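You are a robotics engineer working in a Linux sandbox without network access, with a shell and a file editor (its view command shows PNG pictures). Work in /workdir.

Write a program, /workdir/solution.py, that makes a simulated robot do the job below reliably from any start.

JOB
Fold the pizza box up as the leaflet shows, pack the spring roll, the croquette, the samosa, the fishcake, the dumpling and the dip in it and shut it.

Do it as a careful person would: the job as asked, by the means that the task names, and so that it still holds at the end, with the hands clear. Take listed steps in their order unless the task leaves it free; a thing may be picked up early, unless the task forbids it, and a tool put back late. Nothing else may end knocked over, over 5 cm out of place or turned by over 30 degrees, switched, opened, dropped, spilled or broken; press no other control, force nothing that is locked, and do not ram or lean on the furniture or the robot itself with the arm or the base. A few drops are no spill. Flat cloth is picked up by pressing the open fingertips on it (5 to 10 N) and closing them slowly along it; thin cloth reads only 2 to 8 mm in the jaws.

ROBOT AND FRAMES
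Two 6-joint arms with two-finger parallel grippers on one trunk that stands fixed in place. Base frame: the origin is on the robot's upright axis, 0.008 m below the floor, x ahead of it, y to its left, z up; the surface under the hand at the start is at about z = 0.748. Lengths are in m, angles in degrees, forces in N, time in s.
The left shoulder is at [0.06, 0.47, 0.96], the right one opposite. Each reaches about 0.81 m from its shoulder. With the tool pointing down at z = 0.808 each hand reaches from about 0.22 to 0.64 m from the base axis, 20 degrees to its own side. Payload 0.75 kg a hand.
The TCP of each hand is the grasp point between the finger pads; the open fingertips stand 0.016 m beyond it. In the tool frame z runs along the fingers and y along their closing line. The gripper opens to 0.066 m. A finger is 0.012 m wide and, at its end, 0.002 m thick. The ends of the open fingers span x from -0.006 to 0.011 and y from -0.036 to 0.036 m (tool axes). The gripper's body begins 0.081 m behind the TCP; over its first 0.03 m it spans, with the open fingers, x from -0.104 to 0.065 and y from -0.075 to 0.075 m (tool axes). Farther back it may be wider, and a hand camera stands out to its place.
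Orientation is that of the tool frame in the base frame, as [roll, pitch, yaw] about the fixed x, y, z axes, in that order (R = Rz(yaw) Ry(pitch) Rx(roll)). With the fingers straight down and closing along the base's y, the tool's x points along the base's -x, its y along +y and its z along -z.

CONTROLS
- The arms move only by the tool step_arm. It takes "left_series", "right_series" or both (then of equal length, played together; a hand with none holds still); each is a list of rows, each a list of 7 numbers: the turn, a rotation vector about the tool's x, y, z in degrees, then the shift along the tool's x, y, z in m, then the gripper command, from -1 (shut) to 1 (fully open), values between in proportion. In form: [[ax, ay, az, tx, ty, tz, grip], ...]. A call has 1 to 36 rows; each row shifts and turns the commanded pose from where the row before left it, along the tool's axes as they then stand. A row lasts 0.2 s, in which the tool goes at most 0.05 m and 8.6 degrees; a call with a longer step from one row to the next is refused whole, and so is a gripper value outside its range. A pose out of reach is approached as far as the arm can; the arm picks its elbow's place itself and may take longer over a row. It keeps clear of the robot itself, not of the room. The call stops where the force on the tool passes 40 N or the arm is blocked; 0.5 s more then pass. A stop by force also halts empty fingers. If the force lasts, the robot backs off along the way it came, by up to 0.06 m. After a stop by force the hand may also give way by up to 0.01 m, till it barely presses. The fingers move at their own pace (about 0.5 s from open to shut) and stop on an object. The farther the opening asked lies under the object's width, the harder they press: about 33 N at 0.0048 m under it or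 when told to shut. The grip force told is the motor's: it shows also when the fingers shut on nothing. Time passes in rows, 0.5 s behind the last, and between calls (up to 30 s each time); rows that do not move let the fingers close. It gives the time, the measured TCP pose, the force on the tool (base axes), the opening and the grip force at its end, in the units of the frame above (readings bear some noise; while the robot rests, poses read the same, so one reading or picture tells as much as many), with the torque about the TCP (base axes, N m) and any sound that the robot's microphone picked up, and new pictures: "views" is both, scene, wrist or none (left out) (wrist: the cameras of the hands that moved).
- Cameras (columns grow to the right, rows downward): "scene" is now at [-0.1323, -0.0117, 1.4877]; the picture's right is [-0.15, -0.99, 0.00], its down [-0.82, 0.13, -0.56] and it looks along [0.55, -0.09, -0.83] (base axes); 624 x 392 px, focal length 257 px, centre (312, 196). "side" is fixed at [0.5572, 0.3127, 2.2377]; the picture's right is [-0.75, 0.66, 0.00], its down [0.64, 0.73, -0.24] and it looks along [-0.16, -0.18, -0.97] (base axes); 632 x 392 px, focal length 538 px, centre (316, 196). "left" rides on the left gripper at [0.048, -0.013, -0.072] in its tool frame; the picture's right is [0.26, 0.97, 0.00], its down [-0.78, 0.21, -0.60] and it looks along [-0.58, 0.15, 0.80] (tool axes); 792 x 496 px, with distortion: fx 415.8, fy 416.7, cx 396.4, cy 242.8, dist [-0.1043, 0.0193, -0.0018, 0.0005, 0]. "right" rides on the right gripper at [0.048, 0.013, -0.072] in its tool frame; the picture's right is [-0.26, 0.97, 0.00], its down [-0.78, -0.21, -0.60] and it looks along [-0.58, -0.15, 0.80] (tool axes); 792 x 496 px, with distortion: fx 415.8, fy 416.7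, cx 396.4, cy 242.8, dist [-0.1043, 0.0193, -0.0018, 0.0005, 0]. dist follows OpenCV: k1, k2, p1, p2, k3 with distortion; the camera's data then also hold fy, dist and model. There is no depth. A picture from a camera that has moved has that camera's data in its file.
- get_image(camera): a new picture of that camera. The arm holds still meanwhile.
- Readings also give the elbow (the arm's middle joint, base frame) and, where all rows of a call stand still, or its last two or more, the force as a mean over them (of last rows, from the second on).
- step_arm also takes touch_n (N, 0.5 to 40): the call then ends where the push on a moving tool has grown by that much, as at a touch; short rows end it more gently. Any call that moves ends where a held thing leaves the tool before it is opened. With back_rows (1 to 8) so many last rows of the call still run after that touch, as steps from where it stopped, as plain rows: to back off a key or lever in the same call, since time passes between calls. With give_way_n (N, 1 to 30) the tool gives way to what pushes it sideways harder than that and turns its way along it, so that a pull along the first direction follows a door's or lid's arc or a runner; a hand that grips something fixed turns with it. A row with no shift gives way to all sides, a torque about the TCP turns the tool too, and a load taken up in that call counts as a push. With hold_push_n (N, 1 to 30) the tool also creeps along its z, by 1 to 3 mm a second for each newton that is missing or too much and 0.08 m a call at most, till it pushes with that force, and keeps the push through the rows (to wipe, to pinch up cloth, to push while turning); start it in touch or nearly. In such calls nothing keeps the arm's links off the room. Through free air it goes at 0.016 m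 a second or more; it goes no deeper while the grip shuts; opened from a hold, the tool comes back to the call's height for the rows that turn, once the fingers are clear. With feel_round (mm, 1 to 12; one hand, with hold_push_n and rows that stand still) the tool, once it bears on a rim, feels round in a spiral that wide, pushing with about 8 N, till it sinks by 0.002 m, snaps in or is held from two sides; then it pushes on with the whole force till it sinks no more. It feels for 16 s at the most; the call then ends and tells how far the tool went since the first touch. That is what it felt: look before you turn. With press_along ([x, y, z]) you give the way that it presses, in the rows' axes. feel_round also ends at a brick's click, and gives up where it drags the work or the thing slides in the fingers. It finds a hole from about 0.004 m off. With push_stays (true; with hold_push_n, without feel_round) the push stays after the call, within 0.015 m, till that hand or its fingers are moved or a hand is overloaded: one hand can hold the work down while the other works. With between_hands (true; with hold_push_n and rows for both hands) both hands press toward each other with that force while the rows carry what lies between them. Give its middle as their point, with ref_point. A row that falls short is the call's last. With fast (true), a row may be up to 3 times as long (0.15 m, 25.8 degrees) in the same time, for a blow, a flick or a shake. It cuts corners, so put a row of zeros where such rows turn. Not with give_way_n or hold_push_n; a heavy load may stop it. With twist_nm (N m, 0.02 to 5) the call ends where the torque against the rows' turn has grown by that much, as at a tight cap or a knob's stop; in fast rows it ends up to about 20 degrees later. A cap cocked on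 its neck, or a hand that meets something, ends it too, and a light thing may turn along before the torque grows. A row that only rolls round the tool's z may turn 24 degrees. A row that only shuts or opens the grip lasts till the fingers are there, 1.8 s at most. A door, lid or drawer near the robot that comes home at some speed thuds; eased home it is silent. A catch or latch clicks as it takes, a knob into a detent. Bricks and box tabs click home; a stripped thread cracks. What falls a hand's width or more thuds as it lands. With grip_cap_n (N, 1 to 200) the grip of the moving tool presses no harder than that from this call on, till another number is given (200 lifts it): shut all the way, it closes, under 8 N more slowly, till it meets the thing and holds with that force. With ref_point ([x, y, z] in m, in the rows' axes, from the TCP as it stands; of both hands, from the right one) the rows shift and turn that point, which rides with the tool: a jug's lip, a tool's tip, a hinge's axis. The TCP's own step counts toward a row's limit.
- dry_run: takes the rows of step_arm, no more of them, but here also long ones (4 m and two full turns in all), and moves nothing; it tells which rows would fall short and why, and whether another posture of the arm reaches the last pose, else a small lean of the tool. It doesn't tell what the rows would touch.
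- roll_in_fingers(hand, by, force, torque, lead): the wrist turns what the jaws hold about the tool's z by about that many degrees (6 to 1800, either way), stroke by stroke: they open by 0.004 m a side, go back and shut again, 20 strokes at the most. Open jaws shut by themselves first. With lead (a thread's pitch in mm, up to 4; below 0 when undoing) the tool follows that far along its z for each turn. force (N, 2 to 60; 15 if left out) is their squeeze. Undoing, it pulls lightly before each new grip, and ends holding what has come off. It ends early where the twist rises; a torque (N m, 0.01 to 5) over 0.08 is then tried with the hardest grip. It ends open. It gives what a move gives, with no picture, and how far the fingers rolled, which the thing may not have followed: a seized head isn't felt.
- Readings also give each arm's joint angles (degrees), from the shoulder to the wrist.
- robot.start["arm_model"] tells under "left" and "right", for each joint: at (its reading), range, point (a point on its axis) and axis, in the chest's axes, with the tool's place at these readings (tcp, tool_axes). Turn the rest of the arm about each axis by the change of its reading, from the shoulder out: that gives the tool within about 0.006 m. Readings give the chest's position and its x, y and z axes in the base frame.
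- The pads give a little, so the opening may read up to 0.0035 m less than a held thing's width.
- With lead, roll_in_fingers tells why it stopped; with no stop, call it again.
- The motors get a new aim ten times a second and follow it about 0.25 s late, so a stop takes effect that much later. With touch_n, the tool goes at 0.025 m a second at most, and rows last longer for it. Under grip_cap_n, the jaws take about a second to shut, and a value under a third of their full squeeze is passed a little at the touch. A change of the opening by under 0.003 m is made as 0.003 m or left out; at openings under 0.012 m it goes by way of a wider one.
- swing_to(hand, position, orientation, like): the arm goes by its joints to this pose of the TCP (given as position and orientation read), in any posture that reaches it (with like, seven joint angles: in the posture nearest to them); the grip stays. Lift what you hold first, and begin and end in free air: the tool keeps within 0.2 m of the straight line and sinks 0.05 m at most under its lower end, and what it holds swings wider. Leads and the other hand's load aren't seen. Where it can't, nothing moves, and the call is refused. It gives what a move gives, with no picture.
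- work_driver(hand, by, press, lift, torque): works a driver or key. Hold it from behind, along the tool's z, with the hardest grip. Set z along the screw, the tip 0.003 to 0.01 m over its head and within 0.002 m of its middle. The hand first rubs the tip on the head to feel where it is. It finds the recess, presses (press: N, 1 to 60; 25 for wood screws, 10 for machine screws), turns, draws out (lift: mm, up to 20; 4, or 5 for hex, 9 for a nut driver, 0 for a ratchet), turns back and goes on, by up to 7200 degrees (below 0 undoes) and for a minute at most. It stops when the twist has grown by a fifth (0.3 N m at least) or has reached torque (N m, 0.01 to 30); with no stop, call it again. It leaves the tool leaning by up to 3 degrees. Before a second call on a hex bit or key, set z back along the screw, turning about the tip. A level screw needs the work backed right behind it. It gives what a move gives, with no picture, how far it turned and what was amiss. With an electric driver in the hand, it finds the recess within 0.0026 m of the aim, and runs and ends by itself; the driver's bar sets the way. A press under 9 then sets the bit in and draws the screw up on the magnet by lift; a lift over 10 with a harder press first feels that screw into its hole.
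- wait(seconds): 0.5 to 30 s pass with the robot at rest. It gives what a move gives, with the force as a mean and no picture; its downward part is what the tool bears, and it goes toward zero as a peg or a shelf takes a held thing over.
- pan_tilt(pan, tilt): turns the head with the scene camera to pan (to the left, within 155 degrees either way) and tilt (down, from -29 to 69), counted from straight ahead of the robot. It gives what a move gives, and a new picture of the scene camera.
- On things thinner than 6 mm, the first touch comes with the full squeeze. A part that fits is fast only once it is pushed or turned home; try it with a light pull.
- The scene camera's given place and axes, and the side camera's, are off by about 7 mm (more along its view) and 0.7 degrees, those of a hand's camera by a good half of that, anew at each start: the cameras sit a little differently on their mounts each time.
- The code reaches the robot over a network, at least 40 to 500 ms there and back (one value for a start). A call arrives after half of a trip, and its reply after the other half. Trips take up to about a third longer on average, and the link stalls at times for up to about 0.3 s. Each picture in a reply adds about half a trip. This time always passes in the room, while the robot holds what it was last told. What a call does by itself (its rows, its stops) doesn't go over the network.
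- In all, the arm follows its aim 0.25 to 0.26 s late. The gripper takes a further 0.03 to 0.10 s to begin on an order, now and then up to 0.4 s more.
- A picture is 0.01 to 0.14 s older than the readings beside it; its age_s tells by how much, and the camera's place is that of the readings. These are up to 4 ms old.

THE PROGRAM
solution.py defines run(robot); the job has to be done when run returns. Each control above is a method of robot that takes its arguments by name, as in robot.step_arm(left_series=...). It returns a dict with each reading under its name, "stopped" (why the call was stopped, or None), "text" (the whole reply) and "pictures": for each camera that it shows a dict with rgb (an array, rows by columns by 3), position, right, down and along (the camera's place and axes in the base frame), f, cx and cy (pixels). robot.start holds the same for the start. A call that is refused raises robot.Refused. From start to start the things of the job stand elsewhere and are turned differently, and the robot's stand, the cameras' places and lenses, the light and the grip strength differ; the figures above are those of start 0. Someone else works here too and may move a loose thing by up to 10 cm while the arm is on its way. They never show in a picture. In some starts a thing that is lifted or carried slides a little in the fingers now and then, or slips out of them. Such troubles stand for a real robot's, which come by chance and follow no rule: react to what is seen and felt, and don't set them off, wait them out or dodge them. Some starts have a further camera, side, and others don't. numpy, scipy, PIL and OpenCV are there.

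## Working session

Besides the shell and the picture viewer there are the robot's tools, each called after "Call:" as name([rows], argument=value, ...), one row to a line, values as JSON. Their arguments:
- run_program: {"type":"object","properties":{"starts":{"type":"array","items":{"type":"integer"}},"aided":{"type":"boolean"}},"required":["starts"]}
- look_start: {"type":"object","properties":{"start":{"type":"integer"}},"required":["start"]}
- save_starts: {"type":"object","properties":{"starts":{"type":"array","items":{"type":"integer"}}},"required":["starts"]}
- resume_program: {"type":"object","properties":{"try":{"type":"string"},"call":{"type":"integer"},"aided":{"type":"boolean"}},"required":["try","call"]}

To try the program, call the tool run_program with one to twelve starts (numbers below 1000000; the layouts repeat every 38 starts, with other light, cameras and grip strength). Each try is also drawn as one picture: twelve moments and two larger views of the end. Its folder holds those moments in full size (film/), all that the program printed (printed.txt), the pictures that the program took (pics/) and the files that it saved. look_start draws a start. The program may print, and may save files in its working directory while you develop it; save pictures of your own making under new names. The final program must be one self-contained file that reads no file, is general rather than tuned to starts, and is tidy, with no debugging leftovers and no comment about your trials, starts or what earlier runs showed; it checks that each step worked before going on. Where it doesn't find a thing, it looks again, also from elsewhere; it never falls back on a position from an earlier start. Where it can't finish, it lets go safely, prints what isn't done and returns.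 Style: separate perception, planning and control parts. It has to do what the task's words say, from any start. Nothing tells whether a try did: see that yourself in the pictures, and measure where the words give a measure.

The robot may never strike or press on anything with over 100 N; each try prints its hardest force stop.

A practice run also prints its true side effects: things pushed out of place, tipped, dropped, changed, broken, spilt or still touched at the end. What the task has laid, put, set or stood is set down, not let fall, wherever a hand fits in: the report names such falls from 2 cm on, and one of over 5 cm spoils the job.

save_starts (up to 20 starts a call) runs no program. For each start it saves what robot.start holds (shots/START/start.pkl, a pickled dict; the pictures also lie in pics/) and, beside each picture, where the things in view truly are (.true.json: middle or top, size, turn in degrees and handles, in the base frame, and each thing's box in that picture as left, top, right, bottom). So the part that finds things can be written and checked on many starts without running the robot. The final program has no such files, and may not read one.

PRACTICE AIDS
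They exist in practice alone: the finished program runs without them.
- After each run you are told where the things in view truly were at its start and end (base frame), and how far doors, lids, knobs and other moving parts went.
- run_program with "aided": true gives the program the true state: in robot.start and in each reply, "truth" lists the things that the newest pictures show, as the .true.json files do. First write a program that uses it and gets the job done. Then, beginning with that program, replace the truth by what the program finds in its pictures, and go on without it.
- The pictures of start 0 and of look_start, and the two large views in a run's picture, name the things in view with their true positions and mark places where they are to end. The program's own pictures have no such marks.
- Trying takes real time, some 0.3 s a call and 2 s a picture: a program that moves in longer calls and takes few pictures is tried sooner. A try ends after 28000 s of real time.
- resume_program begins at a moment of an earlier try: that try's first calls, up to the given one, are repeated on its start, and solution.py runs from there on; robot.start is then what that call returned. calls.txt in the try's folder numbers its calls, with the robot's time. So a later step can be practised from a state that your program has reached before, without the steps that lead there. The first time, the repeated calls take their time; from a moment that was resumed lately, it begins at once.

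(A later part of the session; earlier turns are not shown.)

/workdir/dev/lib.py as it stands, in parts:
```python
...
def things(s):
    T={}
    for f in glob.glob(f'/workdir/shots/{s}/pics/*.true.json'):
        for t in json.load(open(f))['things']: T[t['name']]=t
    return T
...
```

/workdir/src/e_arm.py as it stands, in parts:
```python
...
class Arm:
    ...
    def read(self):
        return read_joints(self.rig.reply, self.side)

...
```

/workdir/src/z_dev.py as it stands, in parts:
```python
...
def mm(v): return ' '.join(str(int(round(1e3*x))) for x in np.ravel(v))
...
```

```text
truly, at the end (base frame, m): pizza box middle [0.327, 0.077, 0.736], turned -8.0 degrees; spring roll middle [0.281, 0.118, 0.75], turned -98.0 degrees; pizza box inside top [0.328, 0.079, 0.738], turned -8.0 degrees; croquette middle [0.385, 0.085, 0.751], turned 84.0 degrees; samosa middle [0.345, 0.141, 0.748], turned -70.0 degrees; fishcake middle [0.325, 0.073, 0.747], turned -18.0 degrees; dumpling middle [0.362, 0.022, 0.751], turned -25.0 degrees; dip middle [0.282, 0.034, 0.753], turned -1.0 degrees; chopping board middle [0.401, -0.256, 0.74], turned -9.0 degrees; pizza box left back ear middle [0.27, 0.19, 0.762], turned to 89.5 degrees (shut 90.0, open 0.0); pizza box back wall middle [0.343, 0.183, 0.762], turned to 88.6 degrees (shut 90.0, open 0.0); pizza box right back ear middle [0.414, 0.169, 0.762], turned to 89.5 degrees (shut 90.0, open 0.0); pizza box lid middle [0.328, 0.083, 0.784], turned to 93.3 degrees (shut 90.0, open 0.0); pizza box left lid wing middle [0.233, 0.094, 0.764], turned to 93.0 degrees (shut 90.0, open 0.0)
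truly, parts that move: pizza box front wall turns from 90 (shut) to 0 (open) degrees: -0 at the start, -0.1 to 91.3 on the way, 89.4 at the end; pizza box wall top turns from 90 (shut) to 0 (open) degrees: -0 at the start, -0.1 to 97.9 on the way, 90.5 at the end; pizza box inner wall turns from 90 (shut) to 0 (open) degrees: 0 at the start, 0 to 109.7 on the way, 88.7 at the end; pizza box left front ear turns from 90 (shut) to 0 (open) degrees: -0 at the start, -4.5 to 158.8 on the way, 89.6 at the end; pizza box left side turns from 90 (shut) to 0 (open) degrees: 0 at the start, 0 to 137.5 on the way, 89.8 at the end; pizza box right front ear turns from 90 (shut) to 0 (open) degrees: -0 at the start, -10.8 to 159.6 on the way, 89.6 at the end; pizza box right side turns from 90 (shut) to 0 (open) degrees: 0 at the start, -0.1 to 141.1 on the way, 89.7 at the end; pizza box back wall turns from 90 (shut) to 0 (open) degrees: -0 at the start, -2.8 to 90.6 on the way, 88.6 at the end

start 35: the program ran to its end; ended at 1805 s after 1061 calls; force stops 1, the hardest at 40 N; side effects: none; picture: runs/090_start35/film.png
truly, at the start (base frame, m): pizza box middle [0.364, 0.124, 0.746], turned 0.0 degrees; spring roll middle [0.48, -0.417, 0.766], turned -3.0 degrees; pizza box inside top [0.364, 0.126, 0.747], turned 0.0 degrees; croquette middle [0.528, -0.354, 0.767], turned -12.0 degrees; samosa middle [0.445, -0.329, 0.765], turned 3.0 degrees; fishcake middle [0.543, -0.275, 0.763], turned -7.0 degrees; dumpling middle [0.46, -0.25, 0.767], turned -15.0 degrees; dip middle [0.509, -0.185, 0.77], turned 8.0 degrees; pizza box front wall middle [0.364, -0.008, 0.746], turned to -0.0 degrees (shut 90.0, open 0.0); pizza box wall top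 middle [0.364, -0.037, 0.746], turned to -0.0 degrees (shut 90.0, open 0.0); pizza box inner wall middle [0.363, -0.066, 0.746], turned to 0.0 degrees (shut 90.0, open 0.0); pizza box left front ear middle [0.237, -0.008, 0.746], turned to -0.0 degrees (shut 90.0, open 0.0); pizza box right front ear middle [0.491, -0.009, 0.746], turned to -0.0 degrees (shut 90.0, open 0.0); pizza box left side middle [0.237, 0.124, 0.746], turned to -0.0 degrees (shut 90.0, open 0.0); pizza box right side middle [0.491, 0.124, 0.746], turned to 0.0 degrees (shut 90.0, open 0.0); chopping board middle [0.495, -0.299, 0.749], turned -7.0 degrees
truly, at the end (base frame, m): pizza box middle [0.342, 0.074, 0.746], turned -1.0 degrees; spring roll middle [0.292, 0.108, 0.759], turned 89.0 degrees; croquette middle [0.396, 0.095, 0.76], turned -94.0 degrees; samosa middle [0.354, 0.125, 0.758], turned -87.0 degrees; fishcake middle [0.338, 0.067, 0.756], turned -7.0 degrees; dumpling middle [0.38, 0.029, 0.76], turned -15.0 degrees; dip middle [0.303, 0.025, 0.763], turned 11.0 degrees; pizza box back wall middle [0.343, 0.182, 0.771], turned to 87.6 degrees (shut 90.0, open 0.0); chopping board middle [0.495, -0.299, 0.749], turned -7.0 degrees; pizza box right back ear middle [0.416, 0.177, 0.771], turned to 89.5 degrees (shut 90.0, open 0.0); pizza box lid middle [0.342, 0.082, 0.795], turned to 93.4 degrees (shut 90.0, open 0.0); pizza box left lid wing middle [0.246, 0.079, 0.775], turned to 92.9 degrees (shut 90.0, open 0.0)
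truly, parts that move: pizza box front wall turns from 90 (shut) to 0 (open) degrees: -0 at the start, -1.2 to 91.3 on the way, 89.4 at the end; pizza box wall top turns from 90 (shut) to 0 (open) degrees: -0 at the start, -0.1 to 97.6 on the way, 89.7 at the end; pizza box inner wall turns from 90 (shut) to 0 (open) degrees: 0 at the start, 0 to 108.9 on the way, 89.5 at the end; pizza box left front ear turns from 90 (shut) to 0 (open) degrees: -0 at the start, -4.1 to 157.6 on the way, 89.6 at the end; pizza box right front ear turns from 90 (shut) to 0 (open) degrees: -0 at the start, -10.6 to 156.9 on the way, 89.6 at the end; pizza box left side turns from 90 (shut) to 0 (open) degrees: -0 at the start, -0 to 137.4 on the way, 89.6 at the end; pizza box right side turns from 90 (shut) to 0 (open) degrees: 0 at the start, -0.1 to 141 on the way, 89.8 at the end; pizza box back wall turns from 90 (shut) to 0 (open) degrees: -0 at the start, -14.8 to 90.6 on the way, 87.6 at the end
Trying to fold the sides up: the left arm was stopped in row 2 (left hand): the force on the tool passed its limit at 40 N (the readings are from after the stop); the commanded pose is now the measured one

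start 36: the program ran to its end; ended at 2167 s after 1083 calls; force stops 0; side effects: none; picture: runs/090_start36/film.png
truly, at the start (base frame, m): pizza box middle [0.452, 0.051, 0.735], turned 6.0 degrees; spring roll middle [0.288, -0.358, 0.755], turned -96.0 degrees; pizza box inside top [0.452, 0.052, 0.736], turned 6.0 degrees; croquette middle [0.348, -0.409, 0.756], turned -105.0 degrees; samosa middle [0.377, -0.326, 0.753], turned -90.0 degrees; fishcake middle [0.426, -0.427, 0.752], turned -100.0 degrees; dumpling middle [0.455, -0.345, 0.756], turned -108.0 degrees; dip middle [0.518, -0.397, 0.759], turned -85.0 degrees; pizza box left side middle [0.326, 0.037, 0.735], turned to 0.0 degrees (shut 90.0, open 0.0); pizza box left front ear middle [0.341, -0.095, 0.735], turned to -0.0 degrees (shut 90.0, open 0.0); pizza box left back ear middle [0.311, 0.168, 0.735], turned to 0.0 degrees (shut 90.0, open 0.0); pizza box front wall middle [0.467, -0.081, 0.735], turned to -0.0 degrees (shut 90.0, open 0.0); pizza box wall top middle [0.47, -0.109, 0.735], turned to -0.0 degrees (shut 90.0, open 0.0); pizza box inner wall middle [0.473, -0.138, 0.735], turned to 0.0 degrees (shut 90.0, open 0.0); pizza box back wall middle [0.438, 0.182, 0.735], turned to -0.0 degrees (shut 90.0, open 0.0); chopping board middle [0.404, -0.377, 0.738], turned -100.0 degrees
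truly, at the end (base frame, m): pizza box middle [0.346, 0.062, 0.735], turned 1.0 degrees; spring roll middle [0.297, 0.095, 0.748], turned -83.0 degrees; pizza box inside top [0.346, 0.063, 0.736], turned 1.0 degrees; croquette middle [0.397, 0.083, 0.749], turned 87.0 degrees; samosa middle [0.349, 0.126, 0.746], turned -23.0 degrees; fishcake middle [0.337, 0.057, 0.745], turned -130.0 degrees; dumpling middle [0.384, 0.012, 0.749], turned -135.0 degrees; dip middle [0.308, 0.016, 0.752], turned -84.0 degrees; chopping board middle [0.405, -0.377, 0.738], turned -100.0 degrees; pizza box left back ear middle [0.272, 0.164, 0.76], turned to 89.5 degrees (shut 90.0, open 0.0); pizza box back wall middle [0.345, 0.169, 0.76], turned to 88.8 degrees (shut 90.0, open 0.0); pizza box right back ear middle [0.418, 0.166, 0.76], turned to 90.7 degrees (shut 90.0, open 0.0)
truly, parts that move: pizza box left side turns from 90 (shut) to 0 (open) degrees: 0 at the start, -0.1 to 132.8 on the way, 89.9 at the end; pizza box left front ear turns from 90 (shut) to 0 (open) degrees: -0 at the start, -0.7 to 157.7 on the way, 89.6 at the end; pizza box left back ear turns from 90 (shut) to 0 (open) degrees: 0 at the start, 0 to 157.3 on the way, 89.5 at the end; pizza box front wall turns from 90 (shut) to 0 (open) degrees: -0 at the start, -0.6 to 91.2 on the way, 89.4 at the end; pizza box wall top turns from 90 (shut) to 0 (open) degrees: -0 at the start, -0.1 to 98.7 on the way, 89 at the end; pizza box inner wall turns from 90 (shut) to 0 (open) degrees: 0 at the start, 0 to 108.7 on the way, 90.2 at the end; pizza box back wall turns from 90 (shut) to 0 (open) degrees: -0 at the start, -2.2 to 90.7 on the way, 88.8 at the end; pizza box right side turns from 90 (shut)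 to 0 (open) degrees: 0 at the start, -0.1 to 141.2 on the way, 89.5 at the end

start 76: the program ran to its end; ended at 1786 s after 1051 calls; force stops 2, the hardest at 40 N; side effects: none; picture: runs/090_start76/film.png
truly, at the start (base frame, m): pizza box middle [0.317, 0.192, 0.746], turned 21.0 degrees; spring roll middle [0.489, -0.351, 0.766], turned 4.0 degrees; pizza box inside top [0.316, 0.194, 0.747], turned 21.0 degrees; croquette middle [0.529, -0.283, 0.767], turned -5.0 degrees; samosa middle [0.443, -0.268, 0.764], turned 10.0 degrees; fishcake middle [0.534, -0.203, 0.763], turned 0.0 degrees; dumpling middle [0.45, -0.188, 0.767], turned -8.0 degrees; dip middle [0.49, -0.118, 0.77], turned 15.0 degrees; pizza box left front ear middle [0.247, 0.023, 0.746], turned to -0.0 degrees (shut 90.0, open 0.0); pizza box front wall middle [0.365, 0.069, 0.746], turned to -0.0 degrees (shut 90.0, open 0.0); pizza box wall top middle [0.375, 0.042, 0.746], turned to -0.0 degrees (shut 90.0, open 0.0); pizza box inner wall middle [0.386, 0.016, 0.746], turned to 0.0 degrees (shut 90.0, open 0.0); pizza box left side middle [0.198, 0.146, 0.746], turned to 0.0 degrees (shut 90.0, open 0.0); chopping board middle [0.489, -0.233, 0.749], turned 0.0 degrees; pizza box right front ear middle [0.483, 0.115, 0.746], turned to -0.0 degrees (shut 90.0, open 0.0); pizza box right side middle [0.435, 0.238, 0.746], turned to 0.0 degrees (shut 90.0, open 0.0)
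truly, at the end (base frame, m): pizza box middle [0.335, 0.071, 0.746], turned -1.0 degrees; spring roll middle [0.286, 0.106, 0.759], turned 89.0 degrees; pizza box inside top [0.336, 0.073, 0.747], turned -1.0 degrees; croquette middle [0.392, 0.091, 0.76], turned -91.0 degrees; samosa middle [0.34, 0.136, 0.757], turned -32.0 degrees; dip middle [0.3, 0.029, 0.763], turned 14.0 degrees; pizza box back wall middle [0.337, 0.179, 0.771], turned to 87.6 degrees (shut 90.0, open 0.0); pizza box right back ear middle [0.41, 0.174, 0.771], turned to 89.4 degrees (shut 90.0, open 0.0); chopping board middle [0.489, -0.233, 0.749], turned 0.0 degrees; pizza box lid middle [0.336, 0.079, 0.795], turned to 93.4 degrees (shut 90.0, open 0.0)
truly, parts that move: pizza box left front ear turns from 90 (shut) to 0 (open) degrees: -0 at the start, -5.7 to 158.3 on the way, 89.6 at the end; pizza box front wall turns from 90 (shut) to 0 (open) degrees: -0 at the start, -0.8 to 91.2 on the way, 89.4 at the end; pizza box wall top turns from 90 (shut) to 0 (open) degrees: -0 at the start, -0 to 98.5 on the way, 89.2 at the end; pizza box inner wall turns from 90 (shut) to 0 (open) degrees: 0 at the start, -0.1 to 108 on the way, 90 at the end; pizza box left side turns from 90 (shut) to 0 (open) degrees: 0 at the start, -0.1 to 138.2 on the way, 90.4 at the end; pizza box right front ear turns from 90 (shut) to 0 (open) degrees: -0 at the start, -10.3 to 160 on the way, 89.6 at the end; pizza box right side turns from 90 (shut) to 0 (open) degrees: 0 at the start, -0.1 to 140.8 on the way, 89.6 at the end; pizza box back wall turns from 90 (shut) to 0 (open) degrees: -0 at the start, -0.6 to 90.6 on the way, 87.6 at the end
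Trying to fold the sides up: the left arm was stopped in row 5 (left hand): the force on the tool passed its limit at 40 N (the readings are from after the stop); the commanded pose is now the measured one
Trying to fold the sides up: the left arm was stopped in row 6 (left hand): the force on the tool passed its limit at 40 N (the readings are from after the stop); the commanded pose is now the measured one

start 77: the program ran to its end; ended at 2069 s after 1169 calls; force stops 0; side effects: none; picture: runs/090_start77/film.png
truly, at the start (base frame, m): pizza box middle [0.318, 0.288, 0.744], turned 16.0 degrees; spring roll middle [0.436, 0.021, 0.764], turned -150.0 degrees; pizza box inside top [0.318, 0.289, 0.745], turned 16.0 degrees; croquette middle [0.43, -0.057, 0.765], turned -159.0 degrees; samosa middle [0.513, -0.033, 0.763], turned -144.0 degrees; fishcake middle [0.461, -0.131, 0.761], turned -154.0 degrees; dumpling middle [0.543, -0.107, 0.765], turned -162.0 degrees; dip middle [0.538, -0.188, 0.768], turned -139.0 degrees; pizza box front wall middle [0.354, 0.16, 0.744], turned to -0.0 degrees (shut 90.0, open 0.0); pizza box wall top middle [0.361, 0.132, 0.744], turned to -0.0 degrees (shut 90.0, open 0.0); pizza box inner wall middle [0.369, 0.105, 0.744], turned to 0.0 degrees (shut 90.0, open 0.0); chopping board middle [0.488, -0.085, 0.747], turned -154.0 degrees; pizza box right front ear middle [0.476, 0.194, 0.744], turned to -0.0 degrees (shut 90.0, open 0.0); pizza box right side middle [0.441, 0.322, 0.744], turned to 0.0 degrees (shut 90.0, open 0.0); pizza box left front ear middle [0.231, 0.126, 0.744], turned to -0.0 degrees (shut 90.0, open 0.0); pizza box left side middle [0.196, 0.253, 0.744], turned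 to 0.0 degrees (shut 90.0, open 0.0)
truly, at the end (base frame, m): pizza box middle [0.33, 0.196, 0.744], turned -7.0 degrees; spring roll middle [0.285, 0.236, 0.757], turned -97.0 degrees; pizza box inside top [0.33, 0.198, 0.745], turned -7.0 degrees; croquette middle [0.384, 0.212, 0.758], turned -98.0 degrees; samosa middle [0.347, 0.245, 0.756], turned -97.0 degrees; fishcake middle [0.331, 0.192, 0.754], turned -162.0 degrees; dumpling middle [0.357, 0.144, 0.758], turned -171.0 degrees; dip middle [0.288, 0.153, 0.761], turned -147.0 degrees; pizza box back wall middle [0.343, 0.303, 0.77], turned to 88.3 degrees (shut 90.0, open 0.0); pizza box lid middle [0.331, 0.203, 0.793], turned to 92.7 degrees (shut 90.0, open 0.0); pizza box left lid wing middle [0.235, 0.211, 0.773], turned to 91.2 degrees (shut 90.0, open 0.0); pizza box left side middle [0.23, 0.208, 0.77], turned to 90.4 degrees (shut 90.0, open 0.0); pizza box leaflet middle [0.609, 0.369, 0.875], turned -88.0 degrees; pizza box right lid wing middle [0.426, 0.188, 0.773], turned to 92.5 degrees (shut 90.0, open 0.0); pizza box right side middle [0.431, 0.184, 0.77], turned to 89.5 degrees (shut 90.0, open 0.0); pizza box wall top middle [0.318, 0.093, 0.795], turned to 89.7 degrees (shut 90.0, open 0.0)
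truly, parts that move: pizza box front wall turns from 90 (shut) to 0 (open) degrees: -0 at the start, -1.4 to 91.2 on the way, 89.4 at the end; pizza box wall top turns from 90 (shut) to 0 (open) degrees: -0 at the start, -0.1 to 98.5 on the way, 89.7 at the end; pizza box inner wall turns from 90 (shut) to 0 (open) degrees: 0 at the start, 0 to 106.4 on the way, 89.5 at the end; pizza box right front ear turns from 90 (shut) to 0 (open) degrees: -0 at the start, -9.2 to 156.5 on the way, 89.6 at the end; pizza box right side turns from 90 (shut) to 0 (open) degrees: 0 at the start, -0.1 to 140.3 on the way, 89.5 at the end; pizza box left front ear turns from 90 (shut) to 0 (open) degrees: -0 at the start, -6.7 to 157.9 on the way, 89.6 at the end; pizza box left side turns from 90 (shut) to 0 (open) degrees: 0 at the start, -0.1 to 138.7 on the way, 90.4 at the end; pizza box back wall turns from 90 (shut) to 0 (open) degrees: -0 at the start, -0.7 to 90.6 on the way, 88.3 at the end

start 78: the program ran to its end; ended at 1921 s after 1140 calls; force stops 1, the hardest at 40 N; side effects: none; picture: runs/090_start78/film.png
truly, at the start (base frame, m): pizza box middle [0.439, 0.197, 0.733], turned -13.0 degrees; spring roll middle [0.336, -0.151, 0.754], turned -93.0 degrees; pizza box inside top [0.439, 0.198, 0.735], turned -13.0 degrees; croquette middle [0.398, -0.199, 0.755], turned -102.0 degrees; samosa middle [0.423, -0.115, 0.752], turned -87.0 degrees; fishcake middle [0.477, -0.214, 0.751], turned -97.0 degrees; dumpling middle [0.502, -0.131, 0.755], turned -105.0 degrees; dip middle [0.567, -0.179, 0.757], turned -82.0 degrees; chopping board middle [0.453, -0.165, 0.737], turned -97.0 degrees; pizza box left front ear middle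 [0.285, 0.096, 0.733], turned to -0.0 degrees (shut 90.0, open 0.0); pizza box left side middle [0.315, 0.225, 0.733], turned to 0.0 degrees (shut 90.0, open 0.0); pizza box front wall middle [0.409, 0.068, 0.733], turned to -0.0 degrees (shut 90.0, open 0.0); pizza box wall top middle [0.402, 0.04, 0.733], turned to -0.0 degrees (shut 90.0, open 0.0); pizza box inner wall middle [0.396, 0.012, 0.733], turned to 0.0 degrees (shut 90.0, open 0.0); pizza box right front ear middle [0.533, 0.039, 0.733], turned to -0.0 degrees (shut 90.0, open 0.0); pizza box left back ear middle [0.345, 0.354, 0.733], turned to 0.0 degrees (shut 90.0, open 0.0)
truly, at the end (base frame, m): pizza box middle [0.391, 0.113, 0.733], turned 7.0 degrees; spring roll middle [0.332, 0.143, 0.747], turned 102.0 degrees; pizza box inside top [0.391, 0.115, 0.735], turned 7.0 degrees; croquette middle [0.441, 0.144, 0.748], turned -84.0 degrees; samosa middle [0.386, 0.171, 0.745], turned 6.0 degrees; fishcake middle [0.393, 0.108, 0.744], turned -90.0 degrees; dumpling middle [0.436, 0.071, 0.748], turned -128.0 degrees; dip middle [0.359, 0.06, 0.75], turned -74.0 degrees; pizza box left back ear middle [0.306, 0.205, 0.759], turned to 92.5 degrees (shut 90.0, open 0.0); pizza box back wall middle [0.378, 0.22, 0.759], turned to 87.9 degrees (shut 90.0, open 0.0); pizza box right back ear middle [0.451, 0.223, 0.759], turned to 92.5 degrees (shut 90.0, open 0.0); pizza box lid middle [0.39, 0.12, 0.783], turned to 92.8 degrees (shut 90.0, open 0.0); pizza box left lid wing middle [0.296, 0.104, 0.763], turned to 92.8 degrees (shut 90.0, open 0.0); pizza box left side middle [0.29, 0.1, 0.759], turned to 89.7 degrees (shut 90.0, open 0.0); chopping board middle [0.453, -0.165, 0.737], turned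 -97.0 degrees
truly, parts that move: pizza box left front ear turns from 90 (shut) to 0 (open) degrees: -0 at the start, -4.2 to 158.5 on the way, 89.6 at the end; pizza box left side turns from 90 (shut) to 0 (open) degrees: 0 at the start, -0.1 to 137.3 on the way, 89.7 at the end; pizza box front wall turns from 90 (shut) to 0 (open) degrees: -0 at the start, -1.1 to 91.2 on the way, 89.4 at the end; pizza box wall top turns from 90 (shut) to 0 (open) degrees: -0 at the start, -0.1 to 98.5 on the way, 90.6 at the end; pizza box inner wall turns from 90 (shut) to 0 (open) degrees: 0 at the start, -0.1 to 105.9 on the way, 88.6 at the end; pizza box right front ear turns from 90 (shut) to 0 (open) degrees: -0 at the start, -12.9 to 158.4 on the way, 89.6 at the end; pizza box left back ear turns from 90 (shut) to 0 (open) degrees: 0 at the start, -4.1 to 157.9 on the way, 92.5 at the end; pizza box back wall turns from 90 (shut) to 0 (open) degrees: -0 at the start, -2.2 to 90.6 on the way, 87.9 at the end
Trying to fold the sides up: a pose is out of the left arm's reach
Trying to fold the sides up: the left arm was stopped in row 2 (left hand): the force on the tool passed its limit at 40 N (the readings are from after the stop); the commanded pose is now the measured one

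start 79: the program ran to its end; ended at 2242 s after 1017 calls; force stops 0; side effects: none; picture: runs/090_start79/film.png
truly, at the start (base frame, m): pizza box middle [0.425, 0.165, 0.744], turned 2.0 degrees; spring roll middle [0.651, -0.311, 0.764], turned 77.0 degrees; pizza box inside top [0.425, 0.166, 0.746], turned 2.0 degrees; croquette middle [0.597, -0.253, 0.765], turned 68.0 degrees; samosa middle [0.558, -0.331, 0.763], turned 83.0 degrees; fishcake middle [0.523, -0.225, 0.762], turned 73.0 degrees; dumpling middle [0.483, -0.301, 0.766], turned 65.0 degrees; dip middle [0.428, -0.242, 0.768], turned 88.0 degrees; pizza box left front ear middle [0.302, 0.029, 0.744], turned to -0.0 degrees (shut 90.0, open 0.0); pizza box wall top middle [0.43, 0.004, 0.744], turned to -0.0 degrees (shut 90.0, open 0.0); pizza box inner wall middle [0.43, -0.025, 0.744], turned to 0.0 degrees (shut 90.0, open 0.0); pizza box front wall middle [0.429, 0.032, 0.744], turned to -0.0 degrees (shut 90.0, open 0.0); pizza box left side middle [0.298, 0.161, 0.744], turned to 0.0 degrees (shut 90.0, open 0.0); chopping board middle [0.538, -0.276, 0.748], turned 73.0 degrees; pizza box right front ear middle [0.556, 0.036, 0.744], turned to -0.0 degrees (shut 90.0, open 0.0); pizza box left back ear middle [0.294, 0.293, 0.744], turned to 0.0 degrees (shut 90.0, open 0.0)
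truly, at the end (base frame, m): pizza box middle [0.363, 0.065, 0.744], turned 1.0 degrees; spring roll middle [0.311, 0.096, 0.757], turned 91.0 degrees; pizza box inside top [0.363, 0.067, 0.746], turned 1.0 degrees; croquette middle [0.414, 0.087, 0.758], turned 87.0 degrees; samosa middle [0.365, 0.122, 0.756], turned 36.0 degrees; fishcake middle [0.359, 0.063, 0.755], turned 73.0 degrees; dumpling middle [0.403, 0.017, 0.759], turned 66.0 degrees; dip middle [0.326, 0.022, 0.761], turned 89.0 degrees; pizza box left back ear middle [0.288, 0.166, 0.77], turned to 93.1 degrees (shut 90.0, open 0.0); pizza box back wall middle [0.361, 0.173, 0.77], turned to 87.9 degrees (shut 90.0, open 0.0); pizza box right back ear middle [0.434, 0.168, 0.77], turned to 92.7 degrees (shut 90.0, open 0.0); chopping board middle [0.538, -0.276, 0.748], turned 73.0 degrees
truly, parts that move: pizza box left front ear turns from 90 (shut) to 0 (open) degrees: -0 at the start, -2.8 to 158.6 on the way, 89.6 at the end; pizza box wall top turns from 90 (shut) to 0 (open) degrees: -0 at the start, -0.1 to 98.5 on the way, 90.7 at the end; pizza box inner wall turns from 90 (shut) to 0 (open) degrees: 0 at the start, 0 to 106 on the way, 88.5 at the end; pizza box front wall turns from 90 (shut) to 0 (open) degrees: -0 at the start, -3 to 91.2 on the way, 89.4 at the end; pizza box left side turns from 90 (shut) to 0 (open) degrees: 0 at the start, -0.1 to 136.7 on the way, 90.1 at the end; pizza box right front ear turns from 90 (shut) to 0 (open) degrees: -0 at the start, -12.7 to 156.9 on the way, 89.6 at the end; pizza box left back ear turns from 90 (shut) to 0 (open) degrees: 0 at the start, -3.5 to 158.7 on the way, 93.1 at the end; pizza box right side turns from 90 (shut)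 to 0 (open) degrees: 0 at the start, 0 to 141.3 on the way, 89.6 at the end

start 80: the program ran to its end; ended at 2043 s after 1094 calls; force stops 0; side effects: none; picture: runs/090_start80/film.png
truly, at the start (base frame, m): pizza box middle [0.387, 0.142, 0.733], turned 11.0 degrees; spring roll middle [0.417, -0.245, 0.753], turned -114.0 degrees; pizza box inside top [0.387, 0.144, 0.734], turned 11.0 degrees; croquette middle [0.458, -0.312, 0.754], turned -123.0 degrees; samosa middle [0.511, -0.243, 0.752], turned -108.0 degrees; fishcake middle [0.527, -0.353, 0.75], turned -118.0 degrees; dumpling middle [0.58, -0.285, 0.754], turned -126.0 degrees; dip middle [0.623, -0.353, 0.757], turned -103.0 degrees; chopping board middle [0.521, -0.3, 0.736], turned -118.0 degrees; pizza box left side middle [0.262, 0.118, 0.733], turned to 0.0 degrees (shut 90.0, open 0.0); pizza box left front ear middle [0.287, -0.012, 0.733], turned to -0.0 degrees (shut 90.0, open 0.0); pizza box front wall middle [0.412, 0.012, 0.733], turned to -0.0 degrees (shut 90.0, open 0.0); pizza box wall top middle [0.417, -0.016, 0.733], turned to -0.0 degrees (shut 90.0, open 0.0); pizza box inner wall middle [0.422, -0.044, 0.733], turned to 0.0 degrees (shut 90.0, open 0.0); pizza box left back ear middle [0.238, 0.248, 0.733], turned to 0.0 degrees (shut 90.0, open 0.0); pizza box back wall middle [0.363, 0.272, 0.733], turned to -0.0 degrees (shut 90.0, open 0.0)
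truly, at the end (base frame, m): pizza box middle [0.357, 0.065, 0.733], turned -1.0 degrees; spring roll middle [0.307, 0.105, 0.746], turned -88.0 degrees; pizza box inside top [0.357, 0.067, 0.734], turned -1.0 degrees; croquette middle [0.411, 0.086, 0.747], turned 87.0 degrees; samosa middle [0.359, 0.121, 0.745], turned -153.0 degrees; fishcake middle [0.359, 0.058, 0.743], turned -119.0 degrees; dumpling middle [0.396, 0.013, 0.747], turned -127.0 degrees; dip middle [0.314, 0.018, 0.75], turned -101.0 degrees; pizza box left back ear middle [0.285, 0.169, 0.759], turned to 90.5 degrees (shut 90.0, open 0.0); pizza box back wall middle [0.358, 0.173, 0.759], turned to 88.7 degrees (shut 90.0, open 0.0); chopping board middle [0.522, -0.299, 0.736], turned -118.0 degrees; pizza box right back ear middle [0.431, 0.168, 0.759], turned to 89.5 degrees (shut 90.0, open 0.0)
truly, parts that move: pizza box left side turns from 90 (shut) to 0 (open) degrees: 0 at the start, -0.1 to 137.6 on the way, 89.5 at the end; pizza box left front ear turns from 90 (shut) to 0 (open) degrees: -0 at the start, -4.7 to 157.3 on the way, 89.6 at the end; pizza box front wall turns from 90 (shut) to 0 (open) degrees: -0 at the start, -3.2 to 91.3 on the way, 89.4 at the end; pizza box wall top turns from 90 (shut) to 0 (open) degrees: -0 at the start, -0 to 96.9 on the way, 90.5 at the end; pizza box inner wall turns from 90 (shut) to 0 (open) degrees: 0 at the start, 0 to 109.3 on the way, 88.7 at the end; pizza box left back ear turns from 90 (shut) to 0 (open) degrees: 0 at the start, -4.8 to 158.6 on the way, 90.5 at the end; pizza box back wall turns from 90 (shut) to 0 (open) degrees: -0 at the start, -12.6 to 90.6 on the way, 88.7 at the end; pizza box right side turns from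 90 (shut) to 0 (open) degrees: 0 at the start, -0.1 to 140 on the way, 89.7 at the end

start 81: the program ran to its end; ended at 1060 s after 387 calls; force stops 1, the hardest at 40 N; side effects: pizza box on the floor; picture: runs/090_start81/film.png
truly, at the start (base frame, m): pizza box middle [0.636, 0.309, 0.733], turned -58.0 degrees; spring roll middle [0.495, 0.017, 0.753], turned 174.0 degrees; pizza box inside top [0.638, 0.31, 0.734], turned -58.0 degrees; croquette middle [0.444, -0.043, 0.754], turned 165.0 degrees; samosa middle [0.526, -0.072, 0.751], turned -180.0 degrees; fishcake middle [0.425, -0.121, 0.75], turned 170.0 degrees; dumpling middle [0.506, -0.151, 0.754], turned 162.0 degrees; dip middle [0.455, -0.213, 0.757], turned -175.0 degrees; chopping board middle [0.475, -0.099, 0.736], turned 170.0 degrees; pizza box inner wall middle [0.476, 0.208, 0.733], turned to 0.0 degrees (shut 90.0, open 0.0); pizza box wall top middle [0.5, 0.223, 0.733], turned to -0.0 degrees (shut 90.0, open 0.0); pizza box front wall middle [0.524, 0.239, 0.733], turned to -0.0 degrees (shut 90.0, open 0.0); pizza box left front ear middle [0.456, 0.346, 0.733], turned to -0.0 degrees (shut 90.0, open 0.0); pizza box right front ear middle [0.592, 0.131, 0.733], turned to -0.0 degrees (shut 90.0, open 0.0)
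truly, at the end (base frame, m): pizza box middle [0.017, 0.298, 0.03], turned -98.0 degrees; spring roll middle [0.513, -0.01, 0.753], turned 170.0 degrees; pizza box inside top [0.019, 0.298, 0.031], turned -98.0 degrees; croquette middle [0.458, -0.066, 0.754], turned 161.0 degrees; samosa middle [0.537, -0.101, 0.751], turned 176.0 degrees; fishcake middle [0.433, -0.142, 0.75], turned 165.0 degrees; dumpling middle [0.511, -0.178, 0.754], turned 158.0 degrees; dip middle [0.455, -0.236, 0.757], turned -179.0 degrees
truly, parts that move: pizza box inner wall turns from 90 (shut) to 0 (open) degrees: 0 at the start, 0 to 0 on the way, 0 at the end; pizza box wall top turns from 90 (shut) to 0 (open) degrees: -0 at the start, -0 to 1 on the way, 1 at the end; pizza box front wall turns from 90 (shut) to 0 (open) degrees: -0 at the start, -0 to 0.4 on the way, 0.1 at the end; pizza box left front ear turns from 90 (shut) to 0 (open) degrees: -0 at the start, -7.2 to 46.6 on the way, 0.9 at the end; pizza box right front ear turns from 90 (shut) to 0 (open) degrees: -0 at the start, -0 to 0.3 on the way, 0.3 at the end; pizza box left side turns from 90 (shut) to 0 (open) degrees: 0 at the start, -0.9 to 139 on the way, 82.8 at the end; pizza box left back ear turns from 90 (shut) to 0 (open) degrees: 0 at the start, -6.8 to 0 on the way, -1 at the end; pizza box back wall turns from 90 (shut) to 0 (open) degrees: -0 at the start, -3.5 to -0 on the way, -2.7 at the end
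Trying to find the things: the leaflet was not found
Trying to fold the sides up: the left arm was stopped in row 4 (left hand): the force on the tool passed its limit at 40 N (the readings are from after the stop); the commanded pose is now the measured one
Trying to fold the sides up: the box was not seen clearly
Trying to fold the sides up: the box was not seen clearly
Trying to fold the sides up: the box was not seen clearly
Trying to fold the sides up: the box was not seen clearly
Trying to fold the sides up: the box was not seen clearly
```

```bash
cd /workdir; cat ov.sh; cut -c1-190 runs/090_start81/out.txt | grep -v "^\[[0-9]*\] foods" | head -90
```

```text
#!/bin/bash
# ov.sh 085
for d in /workdir/runs/$1_start*; do echo "== ${d#*runs/} $(grep -E "CK" $d/out.txt | sed -E 's/\[([0-9]+)\] CK ([0-9a-z]+) .*/\2:\1/' | tr '\n' ' ')"; grep -E "EXC|HEARD|GAVE|NOTE" $d/out.txt | sed -E "s/\('([a-z_A-Z<>]+)', [0-9]+\)/\1/g; s/stopped in row//; s/the force on the tool passed its limit at//; s/\(the readings are from after the stop\)//; s/; the commanded pose.*//" | cut -c1-170 | head -${2:-8}; done
[26] EXC [('survey', 1826), ('find_things', 633), ('found', 620)] Setback('the leaflet was not found')
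[54] share board 0.94 0.62
[54] share leaflet 0.85 0.57
[91] look 0 box 642 303 y-58.2 err 6 -6 -2 -0.2 t0
[91] survey box 642 303 y-58.2 err 6 -6 -2 -0.2 t0 leaf 834 118 -42 off [-0.5 -0.   0.2  0.  -2.4 -1.5] [-0.6 -0.1 -0.1 -0.   0.8 -1.3] di4 fi5 sa2 du4 cr5 sp6
[91] CK 0 t=165 real=178
[96] look 1 box 641 305 y-58.3 err 5 -4 -2 -0.3 t0
[96] ready l[nfe,0,0,1] l[ns,0.1,9,1]
[112] [-5 g61.7 f7 F11][3 g61.4 f5 F20][11 g61.0 f4 F19][20 g59.3 f8 F18][29 g58.5 f6 F14][38 g58.1 f4 F14]
[113] snap 637 309 733 y-58 t0 nfe46 F-4,1,17 g56.2
[121] look 2 box 646 305 y-58.3 err 5 -5 -2 -0.3 t0 nfe=21/23
[126] look 3 box 649 306 y-58.4 err 8 -4 -2 -0.4 t0
[126] ready l[ns,0.1,9,1]
[143] [-5 g58.7 f12 F16][3 g58.3 f13 F22][11 g57.8 f13 F24][20 g53.2 f10 F20][29 g46.2 f7 F16][38 g46.2 f12 F17]
[144] snap 643 308 733 y-58 t0 ns41 nfe30 F-8,4,16 g46.0
[152] look 4 box 655 304 y-58.6 err 9 -3 -2 -0.6 t0 ns=19/20
[157] look 5 box 652 301 y-58.6 err 6 -6 -2 -0.6 t0
[157] ready l[ns,0.07,0,-1]
[169] [-1 g59.7 f13 F22][6 g58.5 f13 F22][13 g55.5 f11 F21][21 g48.8 f7 F18][28 g44.5 f12 F15][36 g44.5 f12 F16]
[170] snap 649 306 733 y-58 t0 ns57 nfe24 F-7,4,15 g44.3
[178] look 6 box 657 298 y-59.2 err 8 -6 -2 -0.2 t0 ns=30/31
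[178] ready l[ns,0.07,0,-1]
[191] [-1 g59.3 f13 F20][5 g57.6 f12 F20][12 g52.6 f10 F22][18 g45.8 f5 F19][25 g38.8 f4 F17][32 g35.2 f12 F18]
[192] snap 653 300 733 y-58 t0 ns72 nfe24 F-7,2,18 g34.6
[200] look 7 FAIL the near side was not seen clearly box 657 298 y-59.2 err 5 1 -2 -1.2 t0 ns=30/41
[205] look 8 box 659 292 y-58.9 err 7 -5 -2 -0.9 t0 ns=42/41
[211] look 9 box 660 292 y-58.9 err 8 -5 -2 -0.9 t0
[211] ready l[ns,0.07,0,-1]
[226] [-1 g50.7 f4 F20][5 g41.2 f1 F22][11 g35.9 f0 F22][17 g35.5 f0 F23][23 g35.7 f0 F18][30 g36.7 f1 F16]
[227] snap 653 297 733 y-58 t0 ns95 nfe24 F-5,2,14 g36.7
[235] look 10 box 667 284 y-57.9 err 6 -5 -2 -0.9 t0 ns=55/55
[235] MOVE l[ns,0,0,-1] to 538 250 48
[240] look 11 box 669 285 y-57.9 err 8 -4 -2 -0.9 t0
[247] grip gap 0.0078
[256] look 12 box 540 266 y50.7 err 5 -2 -2 -0.3 t0 ns=54/55
[261] look 13 box 540 266 y50.6 err 5 -2 -2 -0.4 t0
[261] ready l[ns,-0.05,0,-1]
[272] snap 540 268 733 y51 t0 bw-2 ns139 nfe-7 nbe-7 F-3,2,7 g1.9
[279] look 14 box 542 262 y50.8 err 5 -3 -2 -0.2 t0 ns=83/83
[284] look 15 box 544 261 y51.2 err 7 -4 -2 0.2 t0
[284] ready l[fbe,0,0,1] l[fs,0.1,9,1]
[289] HEARD thud, thud
[291] STOPPED stopped in row 4 (left hand): the force on the tool passed its limit at 40 N (the readings are from after the 
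[291] EXC [('fold_sides', 2129), ('pry_up', 2111), ('pry_once', 2083), ('lean_to', 2070), ('move', 1738), ('follow', 1703)] Setback('the left arm was stopped in row 4 (left hand): the force 
[302] look 16 FAIL the box was not seen clearly box 544 261 y51.2 err 527 -37 701 148.2 t17 fbe=50
[306] look 17 FAIL the box was not seen clearly box 544 261 y51.2 err 527 -37 701 148.2 t17 fbe=50
[311] look 18 FAIL the box was not seen clearly box 544 261 y51.2 err 527 -37 701 148.2 t17 fbe=50
[316] look 19 FAIL the box was not seen clearly box 544 261 y51.2 err 527 -37 701 148.2 t17 fbe=50
[316] EXC [('stand_back', 1914), ('look', 1891), ('track_box', 947)] Setback('the box was not seen clearly')
[327] look 20 FAIL the box was not seen clearly box 544 261 y51.2 err 527 -37 701 148.2 t17 fbe=38
[327] EXC [('stand_back', 1914), ('look', 1891), ('track_box', 947)] Setback('the box was not seen clearly')
[335] look 21 FAIL the box was not seen clearly box 544 261 y51.2 err 527 -37 701 148.2 t17 fbe=50
[339] look 22 FAIL the box was not seen clearly box 544 261 y51.2 err 527 -37 701 148.2 t17 fbe=50
[344] look 23 FAIL the box was not seen clearly box 544 261 y51.2 err 527 -37 701 148.2 t17 fbe=50
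[349] look 24 FAIL the box was not seen clearly box 544 261 y51.2 err 527 -37 701 148.2 t17 fbe=50
[349] EXC [('stand_back', 1914), ('look', 1891), ('track_box', 947)] Setback('the box was not seen clearly')
[360] look 25 FAIL the box was not seen clearly box 544 261 y51.2 err 527 -37 701 149.2 t17 fbe=38
[360] EXC [('stand_back', 1914), ('look', 1891), ('track_box', 947)] Setback('the box was not seen clearly')
[368] look 26 FAIL the box was not seen clearly box 544 261 y51.2 err 527 -37 701 149.2 t17 fbe=50
[372] look 27 FAIL the box was not seen clearly box 544 261 y51.2 err 527 -37 701 149.2 t17 fbe=50
[377] look 28 FAIL the box was not seen clearly box 544 261 y51.2 err 527 -37 701 149.2 t17 fbe=50
[382] look 29 FAIL the box was not seen clearly box 544 261 y51.2 err 527 -37 701 149.2 t17 fbe=50
[382] EXC [('stand_back', 1914), ('look', 1891), ('track_box', 947)] Setback('the box was not seen clearly')
[386] GAVE UP fold the sides up
[387] CK end t=1059 real=1962
```

View /workdir/runs/090_start81/film.png

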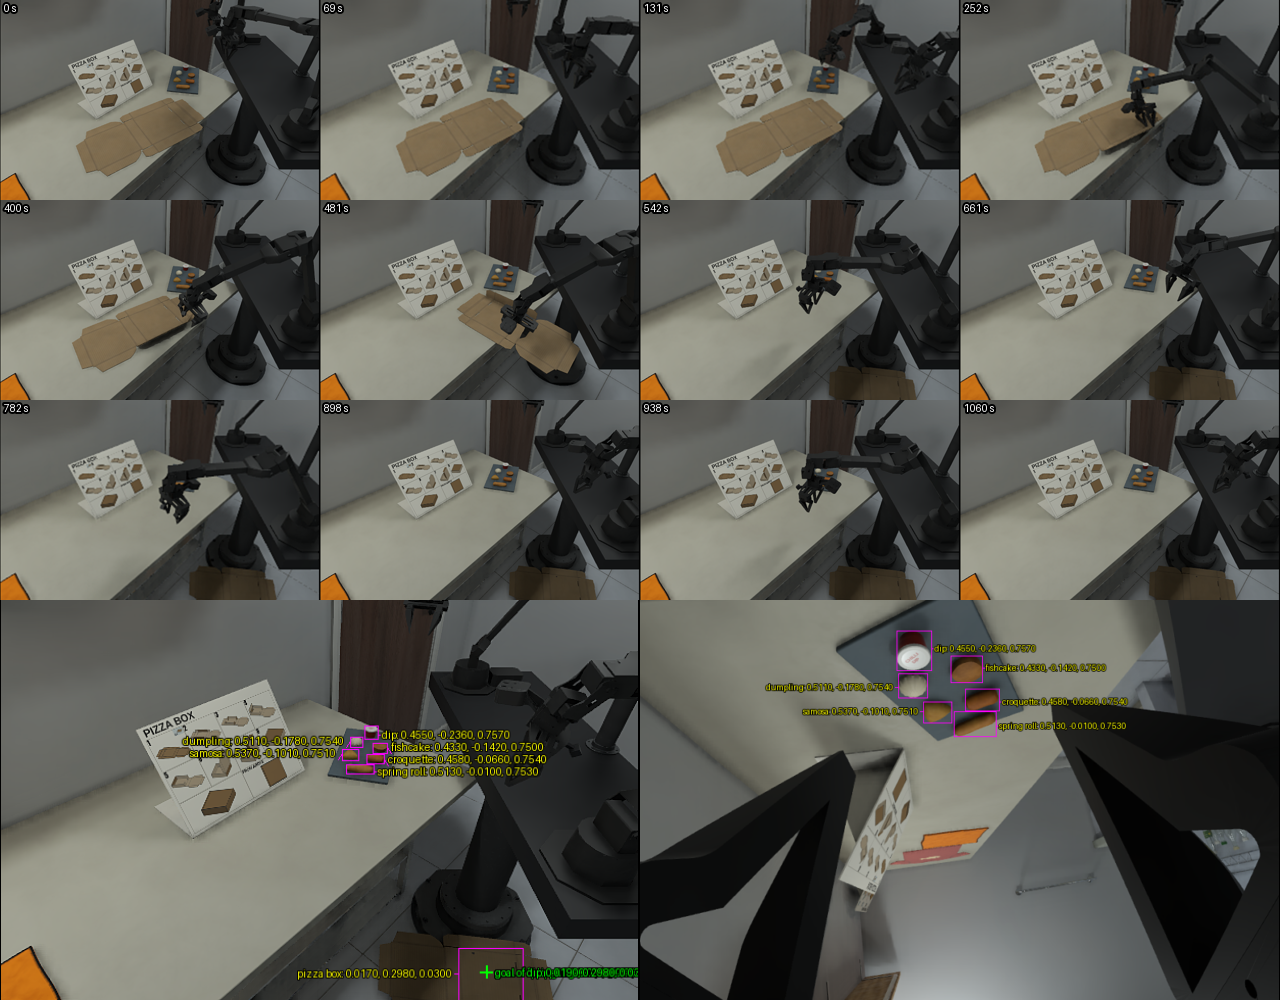

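```bash
cd /workdir; ls shots | sort -n | tr '\n' ' '; python3 - <<'E'
exec(open('/workdir/dev/lib.py').read())
for s in sorted(int(x) for x in os.listdir('shots')):
    T=things(s); b=T.get('pizza box'); c=T.get('chopping board'); l=T.get('pizza box leaflet')
    print(s,s%38,*[('%s y%d |'%(mm(t['centre'][:2]),t['yaw']) if t else '- |') for t in (b,c,l)])
E
cat dev/sim.py
```

```text
0 1 2 3 4 5 6 7 8 9 10 11 12 13 14 15 16 17 18 19 20 21 22 23 24 25 26 27 28 29 30 31 32 33 34 35 36 37 38 39 0 0 317 192 y21 | 489 -233 y0 | - |
1 1 328 188 y16 | 498 -184 y-154 | - |
2 2 439 196 y-13 | 453 -165 y-97 | - |
3 3 425 165 y2 | 538 -276 y73 | - |
4 4 387 142 y11 | 521 -300 y-118 | - |
5 5 336 270 y-13 | 511 -133 y-145 | - |
6 6 440 202 y12 | 409 -144 y89 | - |
7 7 337 248 y-3 | 366 -164 y-9 | - |
8 8 416 120 y-4 | 510 -219 y-89 | - |
9 9 309 82 y22 | 440 -319 y33 | - |
10 10 253 247 y2 | 378 -158 y-161 | - |
11 11 423 169 y-16 | 451 -251 y-82 | - |
12 12 414 244 y1 | 443 -119 y-85 | - |
13 13 402 259 y5 | 408 -138 y73 | - |
14 14 355 228 y7 | 381 -117 y-94 | - |
15 15 563 196 y-25 | 357 -191 y-140 | - |
16 16 314 58 y9 | - | - |
17 17 384 163 y-4 | 441 -237 y-56 | - |
18 18 392 189 y5 | 432 -176 y95 | - |
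19 19 362 89 y-7 | - | - |
20 20 358 299 y-13 | 406 -125 y-141 | - |
21 21 372 108 y-10 | - | - |
22 22 480 208 y-8 | - | - |
23 23 434 171 y-9 | - | - |
24 24 437 231 y-9 | 548 -237 y92 | - |
25 25 348 246 y-7 | 378 -215 y176 | - |
26 26 399 163 y-16 | 495 -249 y-177 | - |
27 27 288 146 y20 | 470 -202 y35 | - |
28 28 429 52 y-6 | 488 -282 y-80 | - |
29 29 435 151 y-13 | 568 -289 y98 | - |
30 30 316 162 y10 | 544 -211 y-68 | - |
31 31 406 104 y-2 | - | - |
32 32 393 86 y20 | - | - |
33 33 385 206 y3 | 401 -256 y-9 | - |
34 34 336 52 y14 | 421 -259 y108 | - |
35 35 364 124 y0 | 495 -299 y-7 | - |
36 36 452 51 y6 | 404 -377 y-100 | - |
37 37 371 321 y-13 | 420 -71 y91 | - |
38 0 317 192 y21 | 489 -233 y0 | - |
39 1 328 188 y16 | - | - |
exec(open('/workdir/dev/lib.py').read())
from multiprocessing import Pool
def one(s):
    w=offline_world(s); P=Planner(w,Calibration()); t0=time.time(); boxes=[w.box]; out=f'{s}: '
    m=lambda t:P.rate(t,w.box.frame[None]).max(); order=P.sides_in_order()
    A=[x for n in order for x in((n[0],ear_lift_task(n),{n:12}),(n[0].upper(),pry_task(n),{n:45}),('o',side_fold_task(n),{n:85}))]+[('e',ear_task(n),{n:90}) for n in EARS]
    A+=[('R',front_task(),dict.fromkeys(FRONT,90)),('L',back_wall_task(),{'back wall':35,'lid':5})]+[('w',wing_task(n,35,5),{n:90}) for n in WINGS]+[('f',flap_task(35,5),{'back wall':30,'lid':10,'lid flap':75}),('P',None,{}),('C',closing_task(),{})]
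    def move(tasks):
        try: way,path=P.find_move(tasks)
        except Setback: return f'<FAIL>'
        w.update_box(w.box.placed(path[-1])); boxes.append(w.box); return ' %s%s,%d] '%('[' if standing_sides(w.box) else 'SLIDE[',mm(place(path[-1])[:2]/10).replace(' ',','),round(yaw_of(path[-1])))
    for i,(n,t,after) in enumerate(A):
        if n=='P':
            tasks=[closing_task()]+[reach_task(f.slot) for f in reversed(FOODS.values())]
            if not all(P.choose(t) for t in tasks): out+=move(tasks)
            out+='{'
            for name in FOODS:
                for k in range(3):
                    try: st=FoodPlanner(P,name).next_stage()
                    except Setback: out+='<FAIL>'; del w.foods[name]; break
                    w.foods[name]=st.goal; d=np.linalg.norm(place(inverse(w.box.frame)@st.goal)[:2]-FOODS[name].slot); out+=st.side[0]+'%d'%round(np.degrees(np.arccos(-st.grip[2,2])))
                    if d<0.02: break
                    out+='>' if not w.in_box(st.goal) else '~'
            out+='}'; continue
        if P.choose(t) is None: out+=move([a[1] for a in A[i:-2]] or [t])
        out+=n+(str(int(m(t)*10)) if m(t)<0.3 else ''); w.box=w.box.folded(after)
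    return out+' %ds'%(time.time()-t0),plan_pic(w,boxes,0.62 if len(S)>8 else 1.5)
if __name__=='__main__':
    S=[int(a) for a in sys.argv[1:]] or range(38); R=[r for r in Pool(2).imap(one,S) if not print(r[0],flush=True)]; sheet([r[1] for r in R],8 if len(S)>8 else 3,labels=S)
```

```bash
cd /workdir; ./ov.sh 090 6 | grep -v "HEARD click" | cut -c1-200
```

```text
== 090_start28 0:64 1:387 2:522 3:622 4:689 5:732 6:751 7:774 8:821 9:849 10:878 11:906 12:935 13:961 14:1045 end:1045 
== 090_start29 0:64 1:412 2:527 3:642 4:708 5:752 6:772 7:794 8:849 9:878 10:904 11:929 12:955 13:977 14:1064 end:1064 
== 090_start32 0:64 1:435 2:576 3:681 4:746 5:787 6:810 7:838 8:868 9:898 10:924 11:948 12:977 13:1001 14:1083 end:1083 
[492] NOTE left hand out of reach, approached as far as the arm can row 1 (row 1: the arm can't take that pose from this posture; short by 0.0 m and 4.0 degrees)
== 090_start33 0:65 1:422 2:563 3:654 4:718 5:761 6:785 7:809 8:834 9:860 10:915 11:940 12:967 13:994 14:1082 end:1082 
== 090_start35 0:65 1:426 2:563 3:658 4:728 5:769 6:794 7:819 8:843 9:866 10:892 11:918 12:943 13:973 14:1061 end:1061 
[320] EXC [fold_sides, pry_up, pry_once, lean_to, move, follow] Setback('the left arm was  2 (left hand):  40 N 
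== 090_start36 0:64 1:411 2:550 3:639 4:702 5:746 6:769 7:832 8:861 9:888 10:930 11:954 12:979 13:1002 14:1083 end:1083 
== 090_start76 0:65 1:435 2:561 3:655 4:719 5:763 6:782 7:807 8:830 9:860 10:889 11:916 12:947 13:969 14:1051 end:1051 
[322] EXC [fold_sides, pry_up, pry_once, lean_to, move, follow] Setback('the left arm was  5 (left hand):  40 N 
[377] EXC [fold_sides, pry_up, pry_once, lean_to, move, follow] Setback('the left arm was  6 (left hand):  40 N 
[687] NOTE right hand out of reach, approached as far as the arm can row 3 (row 3: the arm would meet the robot's body; short by 0.007 m and 1.0 degrees)
== 090_start77 0:66 1:417 2:586 3:700 4:780 5:841 6:861 7:882 8:907 9:933 10:956 11:1009 12:1061 13:1086 14:1169 end:1169 
== 090_start78 0:65 1:416 2:550 3:647 4:728 5:769 6:789 7:811 8:841 9:891 10:942 11:967 12:1022 13:1054 14:1140 end:1140 
[282] EXC [fold_sides, pry_up, pry_once, lean_to, move] Setback("a pose is out of the left arm's reach")
[312] EXC [fold_sides, pry_up, pry_once, lean_to, move, follow] Setback('the left arm was  2 (left hand):  40 N 
== 090_start79 0:64 1:386 2:495 3:610 4:677 5:722 6:741 7:766 8:793 9:822 10:854 11:879 12:906 13:932 14:1017 end:1017 
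== 090_start80 0:64 1:447 2:580 3:679 4:747 5:791 6:811 7:840 8:872 9:904 10:930 11:960 12:986 13:1009 14:1094 end:1094 
== 090_start81 0:91 end:387 
[26] EXC [survey, find_things, found] Setback('the leaflet was not found')
[289] HEARD thud, thud
[291] EXC [fold_sides, pry_up, pry_once, lean_to, move, follow] Setback('the left arm was  4 (left hand):  40 N 
[316] EXC [stand_back, look, track_box] Setback('the box was not seen clearly')
[327] EXC [stand_back, look, track_box] Setback('the box was not seen clearly')
[349] EXC [stand_back, look, track_box] Setback('the box was not seen clearly')
```

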